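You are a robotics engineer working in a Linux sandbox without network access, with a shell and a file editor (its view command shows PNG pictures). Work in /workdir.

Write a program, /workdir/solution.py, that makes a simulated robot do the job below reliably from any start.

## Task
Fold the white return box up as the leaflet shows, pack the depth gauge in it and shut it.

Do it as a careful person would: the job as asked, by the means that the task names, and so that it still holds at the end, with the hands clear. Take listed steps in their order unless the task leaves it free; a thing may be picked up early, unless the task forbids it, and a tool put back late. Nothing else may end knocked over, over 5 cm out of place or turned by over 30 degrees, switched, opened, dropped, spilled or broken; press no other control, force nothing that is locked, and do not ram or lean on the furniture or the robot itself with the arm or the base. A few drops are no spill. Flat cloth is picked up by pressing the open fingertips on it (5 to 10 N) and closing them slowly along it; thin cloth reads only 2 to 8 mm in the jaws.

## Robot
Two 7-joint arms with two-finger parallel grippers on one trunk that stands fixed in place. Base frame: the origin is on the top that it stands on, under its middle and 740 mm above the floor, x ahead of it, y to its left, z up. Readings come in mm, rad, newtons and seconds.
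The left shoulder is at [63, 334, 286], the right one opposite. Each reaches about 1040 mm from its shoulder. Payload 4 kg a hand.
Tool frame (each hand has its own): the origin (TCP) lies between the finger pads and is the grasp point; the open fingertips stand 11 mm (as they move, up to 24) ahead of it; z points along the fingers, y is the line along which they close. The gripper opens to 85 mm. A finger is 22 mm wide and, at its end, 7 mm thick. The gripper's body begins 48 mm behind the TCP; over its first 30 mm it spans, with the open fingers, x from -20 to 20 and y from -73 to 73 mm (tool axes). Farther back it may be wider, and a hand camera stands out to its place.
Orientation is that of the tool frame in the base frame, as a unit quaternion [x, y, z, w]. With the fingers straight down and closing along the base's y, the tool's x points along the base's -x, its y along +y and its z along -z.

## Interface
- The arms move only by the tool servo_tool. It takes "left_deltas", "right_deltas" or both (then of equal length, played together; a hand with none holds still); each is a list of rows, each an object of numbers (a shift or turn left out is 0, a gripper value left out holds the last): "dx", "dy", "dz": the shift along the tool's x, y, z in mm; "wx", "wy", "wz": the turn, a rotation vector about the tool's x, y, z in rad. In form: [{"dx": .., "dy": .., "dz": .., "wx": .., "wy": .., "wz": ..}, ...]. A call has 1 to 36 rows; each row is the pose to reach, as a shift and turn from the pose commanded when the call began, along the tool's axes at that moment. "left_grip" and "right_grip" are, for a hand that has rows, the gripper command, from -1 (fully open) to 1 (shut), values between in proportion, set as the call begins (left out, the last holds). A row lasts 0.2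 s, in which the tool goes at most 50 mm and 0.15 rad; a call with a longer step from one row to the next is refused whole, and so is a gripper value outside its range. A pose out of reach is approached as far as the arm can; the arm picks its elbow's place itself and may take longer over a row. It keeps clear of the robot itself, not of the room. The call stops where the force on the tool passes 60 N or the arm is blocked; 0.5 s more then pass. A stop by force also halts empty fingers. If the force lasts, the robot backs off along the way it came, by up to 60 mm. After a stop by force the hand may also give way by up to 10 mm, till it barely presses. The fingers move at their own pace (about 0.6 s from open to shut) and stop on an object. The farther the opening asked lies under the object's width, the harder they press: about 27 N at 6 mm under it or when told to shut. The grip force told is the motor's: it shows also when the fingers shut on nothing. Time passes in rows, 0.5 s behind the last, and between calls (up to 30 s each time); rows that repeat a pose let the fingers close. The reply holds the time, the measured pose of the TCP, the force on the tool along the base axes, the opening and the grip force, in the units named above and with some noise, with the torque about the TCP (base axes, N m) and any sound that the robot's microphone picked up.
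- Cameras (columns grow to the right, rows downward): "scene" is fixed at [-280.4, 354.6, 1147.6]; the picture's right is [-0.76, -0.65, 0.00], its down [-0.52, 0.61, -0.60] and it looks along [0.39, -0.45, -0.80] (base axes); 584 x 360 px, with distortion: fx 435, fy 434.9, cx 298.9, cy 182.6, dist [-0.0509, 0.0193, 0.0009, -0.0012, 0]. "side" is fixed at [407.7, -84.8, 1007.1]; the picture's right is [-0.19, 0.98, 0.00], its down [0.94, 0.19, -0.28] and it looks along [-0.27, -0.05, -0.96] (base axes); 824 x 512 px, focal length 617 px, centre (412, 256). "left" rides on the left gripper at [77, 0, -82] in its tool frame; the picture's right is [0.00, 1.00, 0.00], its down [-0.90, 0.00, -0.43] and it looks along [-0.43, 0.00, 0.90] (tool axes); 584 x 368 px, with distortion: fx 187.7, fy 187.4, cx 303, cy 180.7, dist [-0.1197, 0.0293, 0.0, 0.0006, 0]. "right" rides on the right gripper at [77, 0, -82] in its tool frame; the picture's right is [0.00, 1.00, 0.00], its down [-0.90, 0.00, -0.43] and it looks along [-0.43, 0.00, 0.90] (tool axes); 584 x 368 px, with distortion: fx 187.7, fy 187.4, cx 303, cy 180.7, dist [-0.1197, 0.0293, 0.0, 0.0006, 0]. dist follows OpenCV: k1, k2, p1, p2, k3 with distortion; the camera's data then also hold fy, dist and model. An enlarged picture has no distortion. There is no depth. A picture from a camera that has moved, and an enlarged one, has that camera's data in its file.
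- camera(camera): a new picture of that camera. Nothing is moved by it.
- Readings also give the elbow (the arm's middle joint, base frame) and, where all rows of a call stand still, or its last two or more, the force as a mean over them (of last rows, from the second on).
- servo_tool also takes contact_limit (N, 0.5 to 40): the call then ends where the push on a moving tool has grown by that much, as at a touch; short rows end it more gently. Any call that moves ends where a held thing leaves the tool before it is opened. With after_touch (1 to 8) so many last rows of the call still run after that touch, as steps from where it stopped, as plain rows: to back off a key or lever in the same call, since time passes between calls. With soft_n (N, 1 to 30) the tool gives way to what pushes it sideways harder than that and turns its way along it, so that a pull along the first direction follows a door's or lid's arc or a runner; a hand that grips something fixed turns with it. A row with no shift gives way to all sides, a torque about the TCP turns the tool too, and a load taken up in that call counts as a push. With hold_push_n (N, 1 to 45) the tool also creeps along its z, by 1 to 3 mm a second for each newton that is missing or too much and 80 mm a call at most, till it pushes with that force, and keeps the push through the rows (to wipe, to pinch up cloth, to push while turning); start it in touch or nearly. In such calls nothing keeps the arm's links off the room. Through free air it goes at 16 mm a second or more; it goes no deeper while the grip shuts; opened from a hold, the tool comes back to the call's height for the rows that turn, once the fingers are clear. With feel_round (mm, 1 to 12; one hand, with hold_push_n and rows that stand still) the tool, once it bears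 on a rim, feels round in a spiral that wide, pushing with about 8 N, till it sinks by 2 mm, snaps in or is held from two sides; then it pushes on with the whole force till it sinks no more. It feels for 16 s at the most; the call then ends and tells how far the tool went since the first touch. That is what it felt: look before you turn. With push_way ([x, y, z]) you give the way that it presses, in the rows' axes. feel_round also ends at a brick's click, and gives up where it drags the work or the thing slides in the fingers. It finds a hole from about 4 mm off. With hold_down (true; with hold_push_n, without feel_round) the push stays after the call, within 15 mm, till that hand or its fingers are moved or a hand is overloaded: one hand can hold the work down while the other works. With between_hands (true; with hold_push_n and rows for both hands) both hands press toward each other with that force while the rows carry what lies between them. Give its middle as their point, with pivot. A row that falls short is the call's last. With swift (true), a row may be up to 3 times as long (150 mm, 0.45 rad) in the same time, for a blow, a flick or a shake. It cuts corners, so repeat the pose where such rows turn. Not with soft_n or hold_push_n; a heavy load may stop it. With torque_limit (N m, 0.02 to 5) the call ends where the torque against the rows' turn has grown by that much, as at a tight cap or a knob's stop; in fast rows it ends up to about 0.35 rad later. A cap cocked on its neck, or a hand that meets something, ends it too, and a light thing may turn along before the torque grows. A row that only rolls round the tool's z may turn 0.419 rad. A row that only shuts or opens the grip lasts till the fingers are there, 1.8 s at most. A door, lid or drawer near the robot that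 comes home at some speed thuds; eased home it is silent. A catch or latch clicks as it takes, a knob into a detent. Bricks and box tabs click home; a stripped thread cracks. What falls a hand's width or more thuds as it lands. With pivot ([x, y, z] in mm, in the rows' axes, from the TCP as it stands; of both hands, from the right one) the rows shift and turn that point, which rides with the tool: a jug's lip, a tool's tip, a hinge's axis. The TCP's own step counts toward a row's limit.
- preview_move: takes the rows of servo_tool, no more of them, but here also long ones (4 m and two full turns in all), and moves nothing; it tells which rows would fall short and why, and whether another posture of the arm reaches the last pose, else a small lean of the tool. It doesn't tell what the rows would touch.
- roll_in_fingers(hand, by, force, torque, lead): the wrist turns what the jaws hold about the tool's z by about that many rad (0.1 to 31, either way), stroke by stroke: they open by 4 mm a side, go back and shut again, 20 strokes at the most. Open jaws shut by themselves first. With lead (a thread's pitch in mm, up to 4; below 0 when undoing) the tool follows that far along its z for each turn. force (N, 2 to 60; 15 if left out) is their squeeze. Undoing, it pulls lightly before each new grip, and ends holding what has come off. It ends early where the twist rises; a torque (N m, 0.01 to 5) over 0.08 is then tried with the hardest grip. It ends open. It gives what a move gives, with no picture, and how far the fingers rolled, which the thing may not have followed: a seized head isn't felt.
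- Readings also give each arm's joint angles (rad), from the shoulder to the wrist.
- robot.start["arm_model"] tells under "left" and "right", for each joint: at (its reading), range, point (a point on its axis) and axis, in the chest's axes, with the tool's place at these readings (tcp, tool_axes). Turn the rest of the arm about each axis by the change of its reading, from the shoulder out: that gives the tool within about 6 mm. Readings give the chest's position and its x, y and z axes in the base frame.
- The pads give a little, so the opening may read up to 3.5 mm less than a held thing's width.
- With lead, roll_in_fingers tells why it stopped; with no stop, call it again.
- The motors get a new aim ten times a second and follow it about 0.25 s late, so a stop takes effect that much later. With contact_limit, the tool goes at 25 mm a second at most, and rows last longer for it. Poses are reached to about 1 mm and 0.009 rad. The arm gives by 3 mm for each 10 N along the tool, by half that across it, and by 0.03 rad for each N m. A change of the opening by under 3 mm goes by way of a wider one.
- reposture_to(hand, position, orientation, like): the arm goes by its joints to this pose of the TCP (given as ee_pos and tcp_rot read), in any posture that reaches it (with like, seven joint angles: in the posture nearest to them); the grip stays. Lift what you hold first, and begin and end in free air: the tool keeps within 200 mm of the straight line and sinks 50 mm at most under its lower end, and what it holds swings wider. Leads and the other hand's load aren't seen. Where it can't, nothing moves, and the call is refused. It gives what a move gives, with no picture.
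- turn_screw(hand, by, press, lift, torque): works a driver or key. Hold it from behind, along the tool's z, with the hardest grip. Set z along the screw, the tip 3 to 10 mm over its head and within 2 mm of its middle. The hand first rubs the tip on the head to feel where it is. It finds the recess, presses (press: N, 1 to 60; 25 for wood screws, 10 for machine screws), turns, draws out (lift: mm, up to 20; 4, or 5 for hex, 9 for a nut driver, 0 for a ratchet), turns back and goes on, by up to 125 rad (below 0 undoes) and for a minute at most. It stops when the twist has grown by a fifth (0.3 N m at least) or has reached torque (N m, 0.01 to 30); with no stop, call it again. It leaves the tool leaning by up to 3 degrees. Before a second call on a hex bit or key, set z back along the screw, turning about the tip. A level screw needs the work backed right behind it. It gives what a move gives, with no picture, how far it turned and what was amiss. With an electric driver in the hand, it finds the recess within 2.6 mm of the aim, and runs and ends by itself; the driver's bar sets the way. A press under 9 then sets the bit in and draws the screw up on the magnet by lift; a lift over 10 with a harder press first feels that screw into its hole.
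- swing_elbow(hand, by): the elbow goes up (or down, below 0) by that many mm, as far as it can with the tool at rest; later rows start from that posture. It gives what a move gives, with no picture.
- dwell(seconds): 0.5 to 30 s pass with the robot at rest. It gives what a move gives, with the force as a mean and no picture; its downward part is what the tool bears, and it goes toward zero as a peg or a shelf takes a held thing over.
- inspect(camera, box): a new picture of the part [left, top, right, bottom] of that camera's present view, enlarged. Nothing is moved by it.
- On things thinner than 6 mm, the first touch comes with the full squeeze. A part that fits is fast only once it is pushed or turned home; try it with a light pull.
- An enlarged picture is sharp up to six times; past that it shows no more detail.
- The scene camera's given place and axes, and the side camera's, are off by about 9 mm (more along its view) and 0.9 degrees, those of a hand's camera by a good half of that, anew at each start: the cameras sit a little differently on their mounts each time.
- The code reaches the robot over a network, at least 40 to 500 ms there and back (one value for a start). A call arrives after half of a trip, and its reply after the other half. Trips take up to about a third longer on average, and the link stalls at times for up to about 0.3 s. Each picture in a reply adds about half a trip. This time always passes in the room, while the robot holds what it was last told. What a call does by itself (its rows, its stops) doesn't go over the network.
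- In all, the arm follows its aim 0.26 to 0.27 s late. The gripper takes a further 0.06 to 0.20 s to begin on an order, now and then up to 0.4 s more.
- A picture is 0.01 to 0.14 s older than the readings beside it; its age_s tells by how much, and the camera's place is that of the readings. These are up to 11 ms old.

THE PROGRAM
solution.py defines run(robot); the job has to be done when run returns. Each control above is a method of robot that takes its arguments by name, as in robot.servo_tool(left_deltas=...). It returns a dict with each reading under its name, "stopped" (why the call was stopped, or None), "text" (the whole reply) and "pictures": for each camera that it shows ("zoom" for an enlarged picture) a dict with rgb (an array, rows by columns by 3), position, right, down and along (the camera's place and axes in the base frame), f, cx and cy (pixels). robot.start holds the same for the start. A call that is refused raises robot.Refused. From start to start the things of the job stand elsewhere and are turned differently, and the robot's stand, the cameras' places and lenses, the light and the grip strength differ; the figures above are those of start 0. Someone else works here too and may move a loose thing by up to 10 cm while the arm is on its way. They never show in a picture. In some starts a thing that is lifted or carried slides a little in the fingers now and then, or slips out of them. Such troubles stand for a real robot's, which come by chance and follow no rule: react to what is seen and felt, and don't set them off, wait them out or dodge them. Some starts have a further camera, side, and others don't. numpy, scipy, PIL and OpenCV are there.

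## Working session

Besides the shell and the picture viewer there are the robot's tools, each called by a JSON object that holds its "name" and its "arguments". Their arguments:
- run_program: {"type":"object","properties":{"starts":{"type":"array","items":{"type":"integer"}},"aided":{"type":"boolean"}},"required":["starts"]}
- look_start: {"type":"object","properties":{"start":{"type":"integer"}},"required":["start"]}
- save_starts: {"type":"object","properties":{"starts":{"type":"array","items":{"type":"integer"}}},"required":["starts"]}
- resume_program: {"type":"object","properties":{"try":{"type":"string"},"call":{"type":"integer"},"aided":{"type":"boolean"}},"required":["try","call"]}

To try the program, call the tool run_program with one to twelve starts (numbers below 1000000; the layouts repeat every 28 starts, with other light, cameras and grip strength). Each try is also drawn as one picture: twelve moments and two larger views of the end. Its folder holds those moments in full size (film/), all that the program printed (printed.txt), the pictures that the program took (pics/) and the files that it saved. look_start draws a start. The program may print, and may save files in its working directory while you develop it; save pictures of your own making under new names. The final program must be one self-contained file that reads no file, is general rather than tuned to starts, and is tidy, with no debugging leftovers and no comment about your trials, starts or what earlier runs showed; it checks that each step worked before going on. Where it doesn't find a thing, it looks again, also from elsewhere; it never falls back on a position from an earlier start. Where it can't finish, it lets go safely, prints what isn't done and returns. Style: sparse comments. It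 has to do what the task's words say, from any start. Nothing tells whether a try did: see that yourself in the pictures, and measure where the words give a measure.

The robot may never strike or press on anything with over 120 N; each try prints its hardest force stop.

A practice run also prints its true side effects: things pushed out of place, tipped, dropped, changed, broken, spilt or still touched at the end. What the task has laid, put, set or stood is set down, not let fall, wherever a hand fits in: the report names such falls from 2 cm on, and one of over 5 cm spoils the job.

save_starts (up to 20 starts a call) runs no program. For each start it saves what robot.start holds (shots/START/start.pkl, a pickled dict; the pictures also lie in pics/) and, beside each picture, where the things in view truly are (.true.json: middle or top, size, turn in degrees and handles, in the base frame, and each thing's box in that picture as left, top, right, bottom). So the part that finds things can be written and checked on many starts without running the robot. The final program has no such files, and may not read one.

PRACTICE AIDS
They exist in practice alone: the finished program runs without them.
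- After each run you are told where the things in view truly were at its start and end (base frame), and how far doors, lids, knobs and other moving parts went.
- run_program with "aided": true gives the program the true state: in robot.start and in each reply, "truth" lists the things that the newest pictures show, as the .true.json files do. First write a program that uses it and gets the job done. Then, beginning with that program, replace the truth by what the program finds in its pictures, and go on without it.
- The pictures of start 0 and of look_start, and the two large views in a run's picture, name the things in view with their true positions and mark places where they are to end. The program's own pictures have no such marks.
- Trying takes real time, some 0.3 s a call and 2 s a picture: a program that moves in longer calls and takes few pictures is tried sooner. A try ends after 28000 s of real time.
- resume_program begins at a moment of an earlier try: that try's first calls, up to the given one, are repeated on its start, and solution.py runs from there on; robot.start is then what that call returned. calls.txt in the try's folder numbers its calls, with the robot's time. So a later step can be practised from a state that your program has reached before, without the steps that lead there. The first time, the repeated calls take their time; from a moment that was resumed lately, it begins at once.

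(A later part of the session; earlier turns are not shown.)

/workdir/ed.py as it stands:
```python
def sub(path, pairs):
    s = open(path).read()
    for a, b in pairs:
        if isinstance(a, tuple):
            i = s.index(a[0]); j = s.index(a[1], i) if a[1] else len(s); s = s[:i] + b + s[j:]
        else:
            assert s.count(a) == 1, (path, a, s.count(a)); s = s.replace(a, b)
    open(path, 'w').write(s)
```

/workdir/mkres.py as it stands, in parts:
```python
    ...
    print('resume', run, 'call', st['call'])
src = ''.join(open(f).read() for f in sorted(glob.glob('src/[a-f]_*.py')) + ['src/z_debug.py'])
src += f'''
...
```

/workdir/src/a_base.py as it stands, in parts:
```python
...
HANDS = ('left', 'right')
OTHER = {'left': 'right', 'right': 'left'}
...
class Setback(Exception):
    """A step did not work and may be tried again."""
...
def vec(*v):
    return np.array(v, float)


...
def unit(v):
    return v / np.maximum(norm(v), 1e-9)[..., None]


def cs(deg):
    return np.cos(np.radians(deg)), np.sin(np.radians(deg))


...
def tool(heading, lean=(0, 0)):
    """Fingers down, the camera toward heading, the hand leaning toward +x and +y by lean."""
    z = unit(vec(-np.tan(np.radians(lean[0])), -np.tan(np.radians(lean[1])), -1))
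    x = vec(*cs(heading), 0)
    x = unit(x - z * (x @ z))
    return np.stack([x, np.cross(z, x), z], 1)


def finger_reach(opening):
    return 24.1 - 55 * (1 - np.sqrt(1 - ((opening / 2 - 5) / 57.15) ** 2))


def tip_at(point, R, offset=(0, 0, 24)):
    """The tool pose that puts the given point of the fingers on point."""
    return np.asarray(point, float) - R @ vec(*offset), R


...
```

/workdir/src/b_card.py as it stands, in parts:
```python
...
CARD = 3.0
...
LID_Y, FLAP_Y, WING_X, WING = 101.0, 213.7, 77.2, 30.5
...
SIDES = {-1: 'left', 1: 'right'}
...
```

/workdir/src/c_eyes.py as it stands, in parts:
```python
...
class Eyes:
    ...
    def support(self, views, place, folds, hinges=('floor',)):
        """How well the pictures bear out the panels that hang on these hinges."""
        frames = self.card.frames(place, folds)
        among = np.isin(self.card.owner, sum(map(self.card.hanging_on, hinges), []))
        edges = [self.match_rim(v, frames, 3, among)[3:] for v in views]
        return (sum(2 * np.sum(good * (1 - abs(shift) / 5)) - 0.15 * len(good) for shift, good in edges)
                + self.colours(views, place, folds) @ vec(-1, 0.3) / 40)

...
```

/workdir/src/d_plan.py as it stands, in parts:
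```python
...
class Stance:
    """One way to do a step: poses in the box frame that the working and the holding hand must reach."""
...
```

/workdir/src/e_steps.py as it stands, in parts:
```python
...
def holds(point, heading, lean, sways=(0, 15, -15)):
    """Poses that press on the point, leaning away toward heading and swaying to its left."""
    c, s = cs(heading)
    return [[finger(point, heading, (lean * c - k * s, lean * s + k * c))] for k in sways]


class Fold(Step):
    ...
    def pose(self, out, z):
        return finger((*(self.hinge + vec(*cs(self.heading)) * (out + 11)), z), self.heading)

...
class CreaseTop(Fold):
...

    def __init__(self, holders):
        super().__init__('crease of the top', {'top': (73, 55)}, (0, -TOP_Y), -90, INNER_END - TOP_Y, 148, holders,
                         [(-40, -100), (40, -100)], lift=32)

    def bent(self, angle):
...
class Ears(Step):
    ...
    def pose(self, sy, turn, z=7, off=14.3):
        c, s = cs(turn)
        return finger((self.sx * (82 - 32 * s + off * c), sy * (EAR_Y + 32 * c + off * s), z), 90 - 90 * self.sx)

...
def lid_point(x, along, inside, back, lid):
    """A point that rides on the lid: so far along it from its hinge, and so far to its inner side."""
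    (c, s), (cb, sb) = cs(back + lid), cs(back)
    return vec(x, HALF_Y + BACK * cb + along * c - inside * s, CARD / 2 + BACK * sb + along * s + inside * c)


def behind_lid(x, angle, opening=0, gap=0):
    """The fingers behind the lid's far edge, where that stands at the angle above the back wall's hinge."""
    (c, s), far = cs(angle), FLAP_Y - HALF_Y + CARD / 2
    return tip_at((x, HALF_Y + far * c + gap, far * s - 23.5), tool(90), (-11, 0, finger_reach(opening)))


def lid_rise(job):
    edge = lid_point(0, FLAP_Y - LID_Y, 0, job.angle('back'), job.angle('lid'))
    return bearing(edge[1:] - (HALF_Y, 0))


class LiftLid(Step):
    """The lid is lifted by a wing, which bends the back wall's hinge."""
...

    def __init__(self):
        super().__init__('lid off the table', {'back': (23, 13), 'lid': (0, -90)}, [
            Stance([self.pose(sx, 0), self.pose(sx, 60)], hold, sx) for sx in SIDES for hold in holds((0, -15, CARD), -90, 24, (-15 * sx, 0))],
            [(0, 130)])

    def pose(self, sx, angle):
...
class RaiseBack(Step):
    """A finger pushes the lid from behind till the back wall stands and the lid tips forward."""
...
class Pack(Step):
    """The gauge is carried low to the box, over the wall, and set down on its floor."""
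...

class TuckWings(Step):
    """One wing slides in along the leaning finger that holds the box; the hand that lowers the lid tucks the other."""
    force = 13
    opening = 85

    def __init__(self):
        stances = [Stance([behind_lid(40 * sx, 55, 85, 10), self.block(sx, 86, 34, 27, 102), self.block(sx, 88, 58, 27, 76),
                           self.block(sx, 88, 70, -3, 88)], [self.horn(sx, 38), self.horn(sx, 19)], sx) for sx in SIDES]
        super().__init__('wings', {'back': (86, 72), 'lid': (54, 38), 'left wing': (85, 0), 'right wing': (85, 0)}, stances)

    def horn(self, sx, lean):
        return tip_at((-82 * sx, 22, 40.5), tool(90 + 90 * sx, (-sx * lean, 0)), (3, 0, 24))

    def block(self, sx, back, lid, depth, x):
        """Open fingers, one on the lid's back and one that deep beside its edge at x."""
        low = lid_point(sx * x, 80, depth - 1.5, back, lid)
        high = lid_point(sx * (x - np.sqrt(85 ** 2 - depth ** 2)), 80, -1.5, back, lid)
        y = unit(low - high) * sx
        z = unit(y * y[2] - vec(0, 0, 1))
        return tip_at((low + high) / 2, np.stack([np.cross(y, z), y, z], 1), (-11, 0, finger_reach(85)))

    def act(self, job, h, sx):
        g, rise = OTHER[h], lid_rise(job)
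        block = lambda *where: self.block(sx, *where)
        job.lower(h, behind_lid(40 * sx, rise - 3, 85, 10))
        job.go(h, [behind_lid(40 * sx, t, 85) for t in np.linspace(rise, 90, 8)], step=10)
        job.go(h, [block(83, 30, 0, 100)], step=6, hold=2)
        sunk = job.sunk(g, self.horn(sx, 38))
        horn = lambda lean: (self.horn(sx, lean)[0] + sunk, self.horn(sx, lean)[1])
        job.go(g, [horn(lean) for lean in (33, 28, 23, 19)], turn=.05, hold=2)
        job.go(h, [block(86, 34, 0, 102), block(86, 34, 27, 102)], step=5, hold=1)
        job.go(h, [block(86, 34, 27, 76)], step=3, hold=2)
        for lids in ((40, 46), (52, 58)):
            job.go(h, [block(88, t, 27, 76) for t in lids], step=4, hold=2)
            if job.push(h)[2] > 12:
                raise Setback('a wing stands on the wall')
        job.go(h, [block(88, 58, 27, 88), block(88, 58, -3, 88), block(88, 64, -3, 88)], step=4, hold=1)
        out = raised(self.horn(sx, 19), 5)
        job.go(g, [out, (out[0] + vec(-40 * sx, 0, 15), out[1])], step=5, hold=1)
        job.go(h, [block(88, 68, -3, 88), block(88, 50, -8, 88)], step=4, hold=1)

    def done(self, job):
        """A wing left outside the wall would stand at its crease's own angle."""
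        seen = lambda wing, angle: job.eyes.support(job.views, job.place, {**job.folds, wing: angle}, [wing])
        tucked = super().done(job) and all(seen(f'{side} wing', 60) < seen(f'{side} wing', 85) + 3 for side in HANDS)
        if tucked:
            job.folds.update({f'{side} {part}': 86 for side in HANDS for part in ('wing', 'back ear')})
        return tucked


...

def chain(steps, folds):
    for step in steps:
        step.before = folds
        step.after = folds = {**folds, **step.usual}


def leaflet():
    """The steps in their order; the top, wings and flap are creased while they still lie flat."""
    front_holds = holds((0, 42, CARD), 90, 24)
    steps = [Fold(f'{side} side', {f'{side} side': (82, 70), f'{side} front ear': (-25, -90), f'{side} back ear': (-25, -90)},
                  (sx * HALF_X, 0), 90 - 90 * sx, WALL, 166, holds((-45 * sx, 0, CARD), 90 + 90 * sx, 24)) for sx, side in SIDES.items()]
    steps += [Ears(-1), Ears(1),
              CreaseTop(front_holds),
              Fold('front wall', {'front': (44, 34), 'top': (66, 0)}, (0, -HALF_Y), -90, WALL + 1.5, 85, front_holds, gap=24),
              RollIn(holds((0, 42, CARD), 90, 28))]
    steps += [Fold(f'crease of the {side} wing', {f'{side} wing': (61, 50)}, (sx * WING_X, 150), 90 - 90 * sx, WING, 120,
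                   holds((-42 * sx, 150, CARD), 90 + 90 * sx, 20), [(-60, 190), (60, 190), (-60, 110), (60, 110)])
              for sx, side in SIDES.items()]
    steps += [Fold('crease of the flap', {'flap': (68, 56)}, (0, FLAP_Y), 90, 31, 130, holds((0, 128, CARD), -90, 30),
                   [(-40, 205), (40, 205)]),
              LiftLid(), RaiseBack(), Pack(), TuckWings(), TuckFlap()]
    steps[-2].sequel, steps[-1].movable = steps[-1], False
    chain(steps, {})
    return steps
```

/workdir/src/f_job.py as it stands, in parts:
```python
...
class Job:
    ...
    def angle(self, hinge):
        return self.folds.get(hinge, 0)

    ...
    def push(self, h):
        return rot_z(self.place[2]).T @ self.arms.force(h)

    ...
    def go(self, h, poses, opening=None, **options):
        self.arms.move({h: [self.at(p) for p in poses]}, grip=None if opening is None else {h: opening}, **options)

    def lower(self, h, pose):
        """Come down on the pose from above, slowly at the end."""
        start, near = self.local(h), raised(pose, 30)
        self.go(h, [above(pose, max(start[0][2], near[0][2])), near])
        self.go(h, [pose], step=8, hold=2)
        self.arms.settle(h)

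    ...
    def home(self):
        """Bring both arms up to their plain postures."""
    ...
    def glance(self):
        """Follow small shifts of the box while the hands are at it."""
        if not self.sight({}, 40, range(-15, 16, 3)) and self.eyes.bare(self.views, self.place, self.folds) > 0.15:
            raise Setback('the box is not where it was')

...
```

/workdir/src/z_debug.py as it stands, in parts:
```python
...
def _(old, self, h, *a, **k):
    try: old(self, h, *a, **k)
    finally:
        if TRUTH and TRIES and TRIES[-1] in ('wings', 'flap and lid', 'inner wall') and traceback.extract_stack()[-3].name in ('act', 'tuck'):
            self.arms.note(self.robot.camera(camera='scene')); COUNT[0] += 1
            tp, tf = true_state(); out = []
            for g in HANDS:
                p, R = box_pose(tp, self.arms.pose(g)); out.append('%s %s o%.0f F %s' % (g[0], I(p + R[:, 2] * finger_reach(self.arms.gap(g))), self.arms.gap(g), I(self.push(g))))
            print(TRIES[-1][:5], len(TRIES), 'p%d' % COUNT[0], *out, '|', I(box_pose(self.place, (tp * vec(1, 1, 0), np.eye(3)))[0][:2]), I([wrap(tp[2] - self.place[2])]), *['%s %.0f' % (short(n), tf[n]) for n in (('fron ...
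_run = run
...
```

```bash
cd /workdir && cp -r src src_bak3 && python3 - <<'EOF'
from ed import sub
sub('src/e_steps.py', [
(("class TuckWings(Step):", "def chain(steps, folds):"), '''class TuckWings(Step):
    """The left wing, creased square, goes in by itself; the hand that lowers the lid tucks the right one."""
    force = 20
    opening = 85

    def __init__(self, holders):
        work = [behind_lid(40, 55, 85, 10), self.block(34, 27, 102), self.block(58, 27, 76), self.block(68, -3, 88)]
        super().__init__('wings', {'back': (86, 72), 'lid': (54, 38), 'right wing': (85, 0)}, [Stance(work, hold) for hold in holders])

    def block(self, lid, depth, x):
        """Open fingers, one on the lid's back and one that deep beside its edge at x."""
        low = lid_point(x, 80, depth - 1.5, 88, lid)
        high = lid_point(x - np.sqrt(85 ** 2 - depth ** 2), 80, -1.5, 88, lid)
        y = unit(low - high)
        z = unit(y * y[2] - vec(0, 0, 1))
        return tip_at((low + high) / 2, np.stack([np.cross(y, z), y, z], 1), (-11, 0, finger_reach(85)))

    def act(self, job, h, way):
        rise = lid_rise(job)
        job.lower(h, behind_lid(40, rise - 3, 85, 10))
        job.go(h, [behind_lid(40, t, 85) for t in np.linspace(rise, 90, 8)], step=10)
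        job.go(h, [self.block(25, 0, 104), self.block(32, 0, 104)], step=6, hold=2)
        job.go(h, [self.block(32, 27, 104)], step=5, hold=1)
        job.go(h, [self.block(32, 27, 76)], step=3, hold=2)
        for lids in ((40, 46), (52, 58)):
            job.go(h, [self.block(t, 27, 76) for t in lids], step=4, hold=2)
            if job.push(h)[2] > 12:
                raise Setback('a wing stands on the wall')
        job.go(h, [self.block(58, 27, 88), self.block(58, -3, 88)], step=4, hold=1)
        job.go(h, [self.block(64, -3, 88), self.block(68, -3, 88)], step=4, hold=3)
        job.go(h, [self.block(50, -8, 88)], step=4, hold=1)

    def done(self, job):
        """A wing left outside the wall would stand at its crease's own angle."""
        seen = lambda angle: job.eyes.support(job.views, job.place, {**job.folds, 'right wing': angle}, ['right wing'])
        tucked = super().done(job) and seen(60) < seen(85) + 3
        if tucked:
            job.folds.update({f'{side} {part}': 87 for side in HANDS for part in ('wing', 'back ear')})
        return tucked


class TuckFlap(Step):
    """One finger bends the flap in and stands on the front wall to guide it; the other presses the lid home."""
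    force = 0

    def __init__(self):
        stances = []
        for sway in (0, 15, -15):
            R = tool(-90, (sway, -20))
            stances.append(Stance([self.on_lid(87, tilt) for tilt in (40, 12, -4)],
                                  [self.on_flap(R, 87, 23, 70, 14), self.guide(R, -46, 46)], R))
        super().__init__('flap and lid', {'back': (90, 83), 'lid': (91, 78), 'flap': (88, 0)}, stances)
        self.presses = 0

    def on_lid(self, back, tilt):
        return tip_at(lid_point(0, 58, -1.5, back, 180 - back - tilt), tool(90, (0, 30)), (11, 0, 24))

    def guide(self, R, y, z):
        return tip_at((0, y, z), R, (-11, 0, 24))

    def on_flap(self, R, back, tilt, bend, gap=0):
        """The finger's corner on the flap's outer face, and above the wall, with the lid at that tilt from level."""
        hinge, (c, s) = lid_point(0, FLAP_Y - LID_Y, 0, back, 180 - back - tilt), cs(bend - tilt)
        return self.guide(R, *(hinge + min(23, (hinge[2] - 51) / s) * vec(0, -c, -s) + (1.5 + gap) * vec(0, -s, c))[1:])

    def tilt(self, job):
        return 180 - job.angle('back') - job.angle('lid')

    def tuck(self, job, h, R):
        g, back, bend, tilt = OTHER[h], job.angle('back'), min(job.angle('flap'), 70), min(self.tilt(job), 23)
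        job.go(h, [self.on_lid(back, t) for t in (tilt + 7, tilt)], step=4, hold=2)
        job.lower(g, self.on_flap(R, back, tilt, bend, 14))
        job.folds['lid'] = 180 - back - tilt
        job.glance()
        job.go(g, [self.on_flap(R, job.angle('back'), tilt, b) for b in np.linspace(bend, 95, 4)] + [self.guide(R, -45, 53)], step=3, hold=2)
        job.go(g, [self.guide(R, -45, 43)], step=3, hold=2)
        job.go(h, [self.on_lid(88, t) for t in np.linspace(tilt, 11, 4)], step=2, hold=3)
        job.go(g, [self.guide(R, -47, 50), self.guide(R, -60, 56), self.guide(R, -95, 75)], step=6, hold=2)

    def act(self, job, h, R):
        job.lower(h, self.on_lid(job.angle('back'), self.tilt(job) + 10))
        if self.tilt(job) > 9:
            self.tuck(job, h, R)
        job.go(h, [self.on_lid(89, 7)], step=2, hold=2)
        if job.push(h)[2] > 9:
            raise Setback('the flap stands on the wall')
        job.go(h, [self.on_lid(91, 0)], step=2, hold=3)
        job.go(h, [self.on_lid(91, -5)], step=2, hold=10)
        job.go(h, [self.on_lid(91, 10)], step=3)
        self.presses += 1

    def done(self, job):
        return super().done(job) and self.tilt(job) < (-90, 4, 9)[min(self.presses, 2)]


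'''),
("""    def __init__(self):
        work = [behind_lid(0, 25, gap=15), behind_lid(0, 60), self.pose(35)]
        super().__init__('back wall', {'back': (46, 36), 'lid': (14, -10)},
                         [Stance(work, hold) for hold in holds((0, -66, 41), -90, 33, (0, 20, -20))])
""", """    def __init__(self, holders):
        work = [behind_lid(0, 25, gap=15), behind_lid(0, 60), self.pose(35)]
        super().__init__('back wall', {'back': (46, 36), 'lid': (14, -10)}, [Stance(work, hold) for hold in holders])
"""),
("""    front_holds = holds((0, 42, CARD), 90, 24)
""", """    front_holds, wall_holds = holds((0, 42, CARD), 90, 24), holds((0, -65, 41), -90, 28, (0, 20, -20))
"""),
("""{f'{side} wing': (61, 50)}, (sx * WING_X, 150), 90 - 90 * sx, WING, 120,
                   holds((-42 * sx, 150, CARD), 90 + 90 * sx, 20), [(-60, 190), (60, 190), (-60, 110), (60, 110)])
              for sx, side in SIDES.items()]""", """{f'{side} wing': angles}, (sx * WING_X, 150), 90 - 90 * sx, WING, bend,
                   holds((-42 * sx, 150, CARD), 90 + 90 * sx, 20), [(-60, 190), (60, 190), (-60, 110), (60, 110)])
              for (sx, side), angles, bend in zip(SIDES.items(), ((91, 82), (58, 42)), (172, 116))]"""),
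("LiftLid(), RaiseBack(), Pack(), TuckWings(), TuckFlap()]", "LiftLid(), RaiseBack(wall_holds), Pack(), TuckWings(wall_holds), TuckFlap()]"),
])
sub('src/z_debug.py', [("(('front', 'top', 'inner', 'left front ear'", "(('front', 'top', 'inner', 'left front ear'")])
EOF
grep -n "^class TuckWings\|^def chain" src/e_steps.py; python3 mkres.py 072_start10:7 - False; python3 -c "import solution"
```

```text
239:class TuckWings(Step):
334:def chain(steps, folds):
resume 072_start10 call 242
```

```bash
cd /workdir; ls; ls runs | tail -20; wc -l src/*.py; head -c 600 solution.py
```

```text
an1.py
cam.py
dev
dv.py
e1.py
e10.py
e11.py
e12.py
e2.py
e3.py
e4.py
e5.py
e6.py
e7.py
e8.py
e9.py
ed.py
ev.py
fit_hh.py
fit_hh2.py
hh.pkl
lay.py
mb.py
mk.sh
mkres.py
mock.py
mont.py
mv.py
pics
pics.py
runs
shots
solution.py
src
src_bak0
src_bak1
src_bak2
src_bak3
start0
t1.py
t2.py
t3.py
t4.py
t5.py
t6.py
v
x_base.py
x_err.py
x_probe.py
x_roll.py
x_top.py
064_start20
065_start20
066_start27
067_start27
068_start20
069_start20
070_start20
071_start20
072_start0
072_start10
072_start12
072_start14
072_start15
072_start18
072_start22
072_start27
072_start3
072_start6
072_start7
072_start8
  266 src/a_base.py
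  100 src/b_card.py
  296 src/c_eyes.py
  246 src/d_plan.py
  357 src/e_steps.py
  373 src/f_job.py
  102 src/z_debug.py
 1740 total
"""Fold the white return box, pack the depth gauge in it and shut it.

Lengths are mm, angles degrees, forces N. The box frame has its origin under the middle of the
floor panel, X toward the right side and Y toward the lid.
"""
import itertools
import re
from contextlib import suppress

import cv2
import numpy as np
from scipy import ndimage
from scipy.spatial.transform import Rotation

HANDS = ('left', 'right')
OTHER = {'left': 'right', 'right': 'left'}
OUTWARD = {'left': 1, 'right': -1}


class Setback(Exception):
    """A step did not work and may be tried again."""


class GiveUp(Exceptio
```

```bash
cd /workdir; cat src/a_base.py src/b_card.py
```

```text
"""Fold the white return box, pack the depth gauge in it and shut it.

Lengths are mm, angles degrees, forces N. The box frame has its origin under the middle of the
floor panel, X toward the right side and Y toward the lid.
"""
import itertools
import re
from contextlib import suppress

import cv2
import numpy as np
from scipy import ndimage
from scipy.spatial.transform import Rotation

HANDS = ('left', 'right')
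OTHER = {'left': 'right', 'right': 'left'}
OUTWARD = {'left': 1, 'right': -1}


class Setback(Exception):
    """A step did not work and may be tried again."""


class GiveUp(Exception):
    """The job cannot be finished."""


# ---------------------------------------------------------------- geometry

def vec(*v):
    return np.array(v, float)


def norm(v):
    return np.sqrt(np.einsum('...i,...i->...', v, v))


def unit(v):
    return v / np.maximum(norm(v), 1e-9)[..., None]


def cs(deg):
    return np.cos(np.radians(deg)), np.sin(np.radians(deg))


def wrap(deg):
    return (deg + 180) % 360 - 180


def bearing(v):
    return np.degrees(np.arctan2(v[..., 1], v[..., 0]))


def rot(v):
    return Rotation.from_rotvec(v).as_matrix()


def rot_log(R):
    return Rotation.from_matrix(R).as_rotvec()


def rot_z(deg):
    c, s = cs(np.asarray(deg, float))
    o = np.zeros_like(c)
    return np.stack([c, -s, o, s, c, o, o, o, o + 1], -1).reshape(c.shape + (3, 3))


def tool(heading, lean=(0, 0)):
    """Fingers down, the camera toward heading, the hand leaning toward +x and +y by lean."""
    z = unit(vec(-np.tan(np.radians(lean[0])), -np.tan(np.radians(lean[1])), -1))
    x = vec(*cs(heading), 0)
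    x = unit(x - z * (x @ z))
    return np.stack([x, np.cross(z, x), z], 1)


def finger_reach(opening):
    return 24.1 - 55 * (1 - np.sqrt(1 - ((opening / 2 - 5) / 57.15) ** 2))


def tip_at(point, R, offset=(0, 0, 24)):
    """The tool pose that puts the given point of the fingers on point."""
    return np.asarray(point, float) - R @ vec(*offset), R


def finger(point, heading, lean=(0, 0)):
    return tip_at(point, tool(heading, lean))


def raised(pose, dz):
    return pose[0] + vec(0, 0, dz), pose[1]


def above(pose, z):
    return raised(pose, max(0, z - pose[0][2]))


def stacked(poses):
    return np.array([p for p, _ in poses]), np.array([R for _, R in poses])


def place_points(place, points):
    return points @ np.swapaxes(rot_z(place[..., 2]), -1, -2) + (place * vec(1, 1, 0))[..., None, :]


def place_pose(place, pose):
    """A pose in the box frame, seen from the base; place is (x, y, yaw), or an array of them."""
    B = rot_z(place[..., 2])
    return B @ pose[0] + place * vec(1, 1, 0), B @ pose[1]


def box_pose(place, pose):
    B = rot_z(place[2]).T
    return B @ (pose[0] - place * vec(1, 1, 0)), B @ pose[1]


# ---------------------------------------------------------------- arms

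UPPER_ARM, FOREARM, WRIST = 420.8, 314.3, 309.5
HAND_BALLS = vec((0, 0, 5, 20), (0, 42, -45, 30), (0, -42, -45, 30), (0, 0, -100, 45), (77, 0, -90, 33),
                 (-55, 0, -115, 28), (0, 0, -170, 45), (0, 0, -240, 45), (0, 0, -WRIST, 52))
FOOT, MAST = 47, 22
FOOT_HEIGHTS = vec(110, 340, 340)


class Arms:
    def __init__(self, robot):
        self.robot = robot
        self.state = robot.start
        chest = vec(*robot.start['chest position'])
        self.shoulder = {}
        for h in HANDS:
            points = robot.start['arm_model'][h]['point']
            self.shoulder[h] = chest + vec(*points[0][:2], points[1][2])
        self.feet = vec((0, 0), *(s[:2] for s in self.shoulder.values()))
        self.aim = {h: self.pose(h) for h in HANDS}
        self.opening = {h: 85 for h in HANDS}
        self.barred = {h: [] for h in HANDS}
        self.heard = ''

    def note(self, reply):
        if 'left_ee_pos' in reply:
            self.state = reply
        return reply

    def pose(self, h):
        return vec(*self.state[h + '_ee_pos']), Rotation.from_quat(self.state[h + '_tcp_rot']).as_matrix()

    def force(self, h):
        return vec(*self.state.get(h + '_mean force', self.state[h + '_contact_force']))

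    def gap(self, h):
        return self.state[h + '_opening']

    def dwell(self, seconds):
        self.note(self.robot.dwell(seconds=seconds))

    def deltas(self, h, poses):
        p0, R0 = self.aim[h]
        return [dict(zip(('dx', 'dy', 'dz', 'wx', 'wy', 'wz'), map(float, (*R0.T @ (p - p0), *rot_log(R0.T @ R)))))
                for p, R in poses]

    def move(self, paths, step=45, turn=0.14, hold=0, grip=None, laden=False, **options):
        """Play the hands' lists of poses together; raises Setback where they are stopped or fall short."""
        count = max(map(len, paths.values()))
        paths = {h: [self.aim[h]] + p + p[-1:] * (count - len(p)) for h, p in paths.items()}
        rows = {h: [] for h in paths}
        for i in range(count):
            legs = {h: (p[i + 1][0] - p[i][0], rot_log(p[i][1].T @ p[i + 1][1])) for h, p in paths.items()}
            n = int(np.ceil(max(max(norm(d) / step, norm(w) / turn, 1e-3) for d, w in legs.values())))
            for h, (d, w) in legs.items():
                rows[h] += [(paths[h][i][0] + d * k / n, paths[h][i][1] @ rot(w * k / n)) for k in range(1, n + 1)]
        for h in rows:
            rows[h] += rows[h][-1:] * hold
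        self.opening.update(grip or {})
        total = len(next(iter(rows.values())))
        for part in np.array_split(np.arange(total), -(-total // 36)):
            args = dict(options)
            for h in rows:
                args[h + '_deltas'] = self.deltas(h, [rows[h][k] for k in part])
                args[h + '_grip'] = float(np.clip(1 - self.opening[h] / 42.5, -1, 1))
            reply = self.note(self.robot.servo_tool(**args))
            self.heard += reply.get('heard') or ''
            self.aim.update({h: rows[h][part[-1]] for h in rows})
            if reply['stopped'] or 'out of reach' in reply['text']:
                wanted, rest = dict(self.aim), re.search(r'row (\d+).*left the tool', reply['stopped'] or '')
                self.settle(*HANDS)
                for h in re.findall(r'(left|right) hand out of reach', reply['text']):
                    self.barred[h].append(self.balls(h, *self.aim[h])[0][:9, :2])
                if laden or not rest:
                    raise Setback(reply['stopped'] or 'a pose was out of reach')
                # Card that slips from between the fingers ends a call too, and relaxes both arms.
                rest = {h: rows[h][part[0] + int(rest[1]):] or rows[h][-1:] for h in rows}
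                return self.move({h: rest.get(h, [wanted[h]]) for h in HANDS}, step, turn, 2, **options)

    def settle(self, *hands):
        """In free air, take the measured pose as the commanded one."""
        for h in hands:
            self.aim[h] = self.pose(h)

    def balls(self, h, p, R):
        """Spheres (centres, radii) that cover the hand and the arm, with the elbow up."""
        hand = p[..., None, :] + HAND_BALLS[:, :3] @ np.swapaxes(R, -1, -2)
        S, wrist = self.shoulder[h], hand[..., -1, :]
        span = np.clip(norm(wrist - S), 150, 730)[..., None]
        u = unit(wrist - S)
        along = (UPPER_ARM ** 2 - FOREARM ** 2 + span ** 2) / (2 * span)
        elbow = S + u * along + unit(vec(0, 0, 1) - u * u[..., 2:]) * np.sqrt(np.maximum(UPPER_ARM ** 2 - along ** 2, 0))
        links = [wrist + (elbow - wrist) * t for t in (.25, .5, .75, 1)] + [elbow + (S - elbow) * t for t in (.25, .5, .75, 1)]
        return np.concatenate([hand, np.stack(links, -2)], -2), np.r_[HAND_BALLS[:, 3], [50] * 8]

    def lift_elbow(self, h):
        """The elbow drifts aside as the arm works; put it back on top."""
        drift = self.balls(h, *self.pose(h))[0][12] - self.state[h + '_elbow']
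        if norm(drift) > 45 and drift[2] > 2:
            with suppress(self.robot.Refused):
                self.note(self.robot.swing_elbow(hand=h, by=float(drift[2] + 3)))
            self.settle(h)

    def roll(self, h, p, R):
        """The camera's heading round the tool, counted from the way the arm reaches out."""
        x, z = R[..., 0], R[..., 2]
        level = x - (z - vec(0, 0, 1)) * x[..., 2:] / (z[..., 2:] - 1)
        return wrap(bearing(level) - bearing(p - z * WRIST - self.shoulder[h]))

    def ease(self, h, p, R, centres, radii):
        """How far (about mm) a pose is from the arm's limits and the robot's own feet."""
        wrist, elbow = centres[..., 8, :], centres[..., 12, :]
        span = norm(wrist - self.shoulder[h])
        bend = np.degrees(np.arccos(np.clip(np.sum(unit(wrist - elbow) * R[..., 2], -1), -1, 1)))
        beside = norm(centres[..., :13, None, :2] - self.feet) - [0, *(25 * (g != h) for g in HANDS)]
        feet = np.maximum(beside - FOOT, centres[..., :13, None, 2] - FOOT_HEIGHTS).min(-1)
        pillars = np.minimum(feet, beside[..., 0] - MAST) - radii[:13] - 8
        return np.min([span - 252, 710 - span, 2.5 * (113 - bend), 1.5 * (172 - abs(self.roll(h, p, R))), pillars.min(-1)], 0)

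    def apart(self, poses, skip=0):
        """The clearance between the two arms; skip leaves out so many spheres of both hands."""
        (a, ra), (b, rb) = (self.balls(h, *poses[h]) for h in HANDS)
        gaps = norm(a[..., :, None, :] - b[..., None, :, :]) - ra[:, None] - rb
        gaps[..., :skip, :skip] = 1e3
        return gaps.min((-1, -2))

    def swing(self, h, start, goal, count, bulge=0):
        """Poses along an arc round the shoulder that never rolls the wrist through its stop."""
        S, ends = self.shoulder[h], []
        for p, R in (start, goal):
            lean = np.cross(vec(0, 0, -1), R[:, 2])
            lean = unit(lean) * np.arcsin(min(1, norm(lean)))
            heading = bearing(rot(-lean) @ R[:, 0])
            out = bearing(p - R[:, 2] * WRIST - S)
            ends.append(vec(norm((p - S)[:2]), bearing(p - S), p[2], *lean[:2], out + wrap(heading - out)))
        poses = []
        for t in np.linspace(0, 1, count + 1)[1:]:
            r, a, z, lx, ly, heading = ends[0] + (ends[1] - ends[0]) * t
            poses.append((vec(*(S[:2] + (r + bulge * np.sin(np.pi * t)) * vec(*cs(a))), z), rot(vec(lx, ly, 0)) @ tool(heading)))
        return poses

    def straighten(self, h, pose):
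        """Take the pose in the plain posture with the elbow up."""
        side = -OUTWARD[h]
        out, roll = np.radians(bearing(pose[0] - self.shoulder[h])), np.radians(self.roll(h, *pose))
        try:
            self.note(self.robot.reposture_to(hand=h, position=pose[0].tolist(), like=[side * out, .2, 0, 1.5, 0, 1.4, side * roll],
                                              orientation=Rotation.from_matrix(pose[1]).as_quat().tolist()))
        except self.robot.Refused:
            self.move({h: self.swing(h, self.aim[h], pose, 8)}, hold=2)
        self.settle(h)


# ---------------------------------------------------------------- the card

CARD = 3.0
HALF_X, HALF_Y, WALL = 81.5, 61.5, 39.0
EAR_Y, TOP_Y, INNER_Y, INNER_END = 58.2, 100.5, 107.4, 145.5
LID_Y, FLAP_Y, WING_X, WING = 101.0, 213.7, 77.2, 30.5
BACK = LID_Y - HALF_Y
SIDES = {-1: 'left', 1: 'right'}
GAUGE = vec(92, 52, 19)
SQUARE = 96  # no hinge stays bent farther than this


def panels():
    """name: (parent, outline when flat); the first edge of an outline is its hinge."""
    def across(*half):
        return [(-half[0][0], half[0][1]), *half, *[(-x, y) for x, y in half[:0:-1]]]

    table = {
        'floor': (None, across((HALF_X, -HALF_Y), (HALF_X, HALF_Y))),
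        'front': ('floor', across((HALF_X, -HALF_Y), (HALF_X, -TOP_Y))),
        'top': ('front', across((79.5, -TOP_Y), (79.5, -INNER_Y))),
        'inner': ('top', across((79.5, -INNER_Y), (76, -INNER_END))),
        'back': ('floor', across((HALF_X, HALF_Y), (HALF_X, LID_Y))),
        'lid': ('back', across((WING_X, LID_Y), (WING_X, FLAP_Y))),
        'flap': ('lid', across((72.5, FLAP_Y), (61, 244.7))),
    }
    right = {
        'side': ('floor', [(HALF_X, -EAR_Y), (HALF_X, EAR_Y), (120.5, EAR_Y), (120.5, -EAR_Y)]),
        'front ear': ('side', [(84, -EAR_Y), (119, -EAR_Y), (119, -89), (108.7, -108.8), (84, -108.8)]),
        'back ear': ('side', [(84, EAR_Y), (119, EAR_Y), (119, 85), (108.7, 105.3), (84, 105.3)]),
        'wing': ('lid', [(WING_X, 107), (WING_X, 208), (107.7, 196.3), (107.7, 142.5), (100.5, 125), (88, 112)]),
    }
    for sx, side in SIDES.items():
        for name, (parent, outline) in right.items():
            table[f'{side} {name}'] = (f'{side} side' if parent == 'side' else parent, [(sx * x, y) for x, y in outline])
    return {name: (parent, vec(*outline)) for name, (parent, outline) in table.items()}


class Card:
    """The blank as hinged slabs, with points along their rims to match with pictures."""

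    def __init__(self):
        self.panels = panels()
        self.names = list(self.panels)
        self.slabs, self.axes, rim = [], [], []
        for i, (name, (parent, outline)) in enumerate(self.panels.items()):
            ends = np.roll(outline, -1, 0)
            ways = unit(ends - outline)
            out = ways[:, ::-1] * vec(1, -1)
            out *= np.sign(np.sum(out * (outline - outline.mean(0)), 1))[:, None]
            hinges = [o[:2] for n, (p, o) in self.panels.items() if p == name or (n == name and parent)]
            folded = [any(abs((h - a) @ o).max() < 0.1 for h in hinges) for a, o in zip(outline, out)]
            self.slabs.append((np.r_[np.c_[out, np.zeros(len(out))], [(0, 0, 1), (0, 0, -1)]],
                               np.r_[np.sum(out * outline, 1), CARD, 0], np.r_[folded, 1, 1]))
            self.axes.append(np.cross(vec(*-out[0], 0), vec(0, 0, 1)))
            for a, b, way in zip(outline, ends, ways):
                count = int(norm(b - a) / 6)
                rim += [(i, *(a + (b - a) * (k + .5) / count), z, *way, 0) for k in range(count) for z in (0, CARD)]
        rim = vec(*rim)
        self.owner, self.rim, self.ways = rim[:, 0].astype(int), rim[:, 1:4], rim[:, 4:]

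    def hanging_on(self, hinge):
        return [self.names.index(hinge)] + [i for n, (parent, _) in self.panels.items() if parent == hinge for i in self.hanging_on(n)]

    def frames(self, place, folds):
        """Each panel's turn and shift from the flat blank to the base frame."""
        done = {None: (rot_z(place[2]), vec(*place[:2], 0))}
        for (name, (parent, outline)), axis in zip(self.panels.items(), self.axes):
            R, t = done[parent]
            Q, hinge = rot(axis * np.radians(folds.get(name, 0))), vec(*outline[0], CARD / 2)
            done[name] = R @ Q, t + R @ (hinge - Q @ hinge)
        return np.array([done[n][0] for n in self.names]), np.array([done[n][1] for n in self.names])

    def rim_points(self, frames, pick):
        R, t = (f[self.owner[pick]] for f in frames)
        return np.einsum('nij,nj->ni', R, self.rim[pick]) + t, np.einsum('nij,nj->ni', R, self.ways[pick])

    def outline(self, place, folds):
        return self.rim_points(self.frames(place, folds), slice(None, None, 10))[0]

    def shadow(self, place, folds):
        """Points on the table under the card."""
        patch = ground(place, (280, 280), 8)
        return patch[np.isfinite(self.cast(self.frames(place, folds), vec(*place[:2], 5000), patch)[0])]

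    def cast(self, frames, eye, targets):
        """Along rays from the eye: the share of the way to the first panel, and whether it is white there."""
        rays = np.ascontiguousarray((targets - eye).reshape(-1, 3).T, 'f4')
        depth, white = np.full(rays.shape[1], np.inf), np.zeros(rays.shape[1])
        for (normals, offsets, colour), R, t in zip(self.slabs, *frames):
            normals = normals @ R.T
            rate = normals.astype('f4') @ rays
            reach = (offsets + normals @ (t - eye)).astype('f4')[:, None] / np.where(rate == 0, 1e-9, rate)
            entries = np.where(rate < 0, reach, -np.inf)
            entry = entries.max(0)
            hit = (entry < np.where(rate >= 0, reach, np.inf).min(0)) & (entry > 0) & (entry < depth)
            depth[hit], white[hit] = entry[hit], colour[entries[:, hit].argmax(0)]
        return depth.reshape(targets.shape[:-1]), white.reshape(targets.shape[:-1])
```

{"name": "resume_program", "arguments": {"try": "072_start10", "call": 242, "aided": true}}

```text
start 10: the program ran to its end; ended at 949 s after 137 calls; force stops 1, the hardest at 62 N; side effects: none; picture: runs/073_start10/film.png
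truly, at the start (base frame, mm): white return box middle [283.0, -125.0, 2.0], turned 61.0 degrees; depth gauge middle [203.0, 146.0, 10.0], turned -55.0 degrees; white return box inside top [282.0, -124.0, 3.0], turned 61.0 degrees; white return box inner wall middle [394.0, -186.0, 2.0], turned to -0.0 degrees (shut 90.0, open 0.0); white return box wall top middle [375.0, -176.0, 2.0], turned to -0.0 degrees (shut 90.0, open 0.0); white return box left front ear middle [307.0, -253.0, 2.0], turned to -0.0 degrees (shut 90.0, open 0.0); white return box front wall middle [355.0, -165.0, 2.0], turned to -0.0 degrees (shut 90.0, open 0.0); white return box right front ear middle [404.0, -77.0, 2.0], turned to -0.0 degrees (shut 90.0, open 0.0); white return box right side middle [332.0, -37.0, 2.0], turned to 0.0 degrees (shut 90.0, open 0.0); white return box left side middle [235.0, -214.0, 2.0], turned to 0.0 degrees (shut 90.0, open 0.0); white return box right back ear middle [262.0, 2.0, 2.0], turned to 0.0 degrees (shut 90.0, open 0.0); white return box left back ear middle [164.0, -175.0, 2.0], turned to 0.0 degrees (shut 90.0, open 0.0); white return box back wall middle [212.0, -86.0, 2.0], turned to -0.0 degrees (shut 90.0, open 0.0)
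truly, at the end (base frame, mm): white return box middle [300.0, -59.0, 2.0], turned 0.0 degrees; depth gauge middle [298.0, 450.0, 10.0], turned 0.0 degrees; white return box inside top [300.0, -57.0, 3.0], turned 0.0 degrees; white return box lid flap middle [299.0, 139.0, 81.0], turned to 69.0 degrees (shut 90.0, open 0.0); white return box lid middle [299.0, 90.0, 42.0], turned to 0.5 degrees (shut 90.0, open 0.0); white return box left lid wing middle [222.0, 85.0, 56.0], turned to 90.7 degrees (shut 90.0, open 0.0); white return box right front ear middle [364.0, -120.0, 26.0], turned to 81.2 degrees (shut 90.0, open 0.0); white return box right lid wing middle [383.0, 87.0, 54.0], turned to 62.7 degrees (shut 90.0, open 0.0); white return box left front ear middle [240.0, -121.0, 25.0], turned to 80.9 degrees (shut 90.0, open 0.0); white return box front wall middle [301.0, -140.0, 2.0], turned to 0.1 degrees (shut 90.0, open 0.0); white return box wall top middle [301.0, -163.0, 2.0], turned to 7.5 degrees (shut 90.0, open 0.0); white return box inner wall middle [301.0, -185.0, 5.0], turned to -1.2 degrees (shut 90.0, open 0.0); white return box right side middle [387.0, -58.0, 21.0], turned to 75.7 degrees (shut 90.0, open 0.0); white return box left side middle [215.0, -59.0, 21.0], turned to 80.5 degrees (shut 90.0, open 0.0); white return box right back ear middle [365.0, 1.0, 26.0], turned to 86.4 degrees (shut 90.0, open 0.0); white return box left back ear middle [237.0, 2.0, 24.0], turned to 80.9 degrees (shut 90.0, open 0.0)
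truly, parts that move: white return box inner wall turns from 90 (shut) to 0 (open) degrees: -0 at the start, -2.6 to 11.4 on the way, -1.2 at the end; white return box wall top turns from 90 (shut) to 0 (open) degrees: -0 at the start, -0 to 12.3 on the way, 7.5 at the end; white return box left front ear turns from 90 (shut) to 0 (open) degrees: -0 at the start, -38.6 to 148.6 on the way, 80.9 at the end; white return box front wall turns from 90 (shut) to 0 (open) degrees: -0 at the start, -0.2 to 5.5 on the way, 0.1 at the end; white return box right front ear turns from 90 (shut) to 0 (open) degrees: -0 at the start, -32.5 to 149.1 on the way, 81.2 at the end; white return box right side turns from 90 (shut) to 0 (open) degrees: 0 at the start, 0 to 148 on the way, 75.7 at the end; white return box left side turns from 90 (shut) to 0 (open) degrees: 0 at the start, 0 to 149.7 on the way, 80.5 at the end; white return box right back ear turns from 90 (shut) to 0 (open) degrees: 0 at the start, -32.4 to 157.7 on the way, 86.4 at the end
  L0   fro 92/0 top 82/7 
7 RIGHT WING t615 300,-26,31 l1 r15
  L1   inn 96/-1 
  L2n   inn 96/-1 
  L3  [-1.7 -0.6 -0.3] rw 59/63 inn 96/-1 
  L4   inn 96/-1 
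  L5   inn 96/-1 
  > 297,-59,0 off 
8 LEFT WING t707 297,-59,0 r3 r29
  L6   inn 96/-1 
  L7n   inn 96/-1 
  L8   lw 92/91 inn 96/-1 
9 FLAP t756 299,-59,0 l0 r22
   elbow r 77 -> 51 1.5s
  L9   inn 96/-1 
  L10n   inn 96/-1 
  L11   fla 69/69 inn 96/-1 
10 LID OFF THE TABLE t818 299,-59,1 l3 r18
   elbow l 67 -> 46 1.6s
  L12   inn 96/-1 
  L13n   inn 96/-1 
  L14   bac 25/25 inn 96/-1 
11 BACK WALL t863 300,-59,0 l1 r30
  L15   inn 96/-1 
back wall: the hand found nothing to press on
  L16   inn 96/-1 
11 BACK WALL t894 300,-59,1 l1 r30
  L17   inn 96/-1 
back wall: the hand found nothing to press on
  L18   inn 96/-1 
11 BACK WALL t912 300,-59,0 l1 r30
  L19   inn 96/-1 
back wall: the hand found nothing to press on
  L20   inn 96/-1 
11 BACK WALL t930 300,-59,0 l1 r30
  L21   inn 96/-1 
back wall: the hand found nothing to press on
  L22   inn 96/-1 
Stopped: dev abort. Not done: back wall, depth gauge, wings, flap and lid.
real 600 cpu 80 elbows 4 [66.4 41.   1.6]
```

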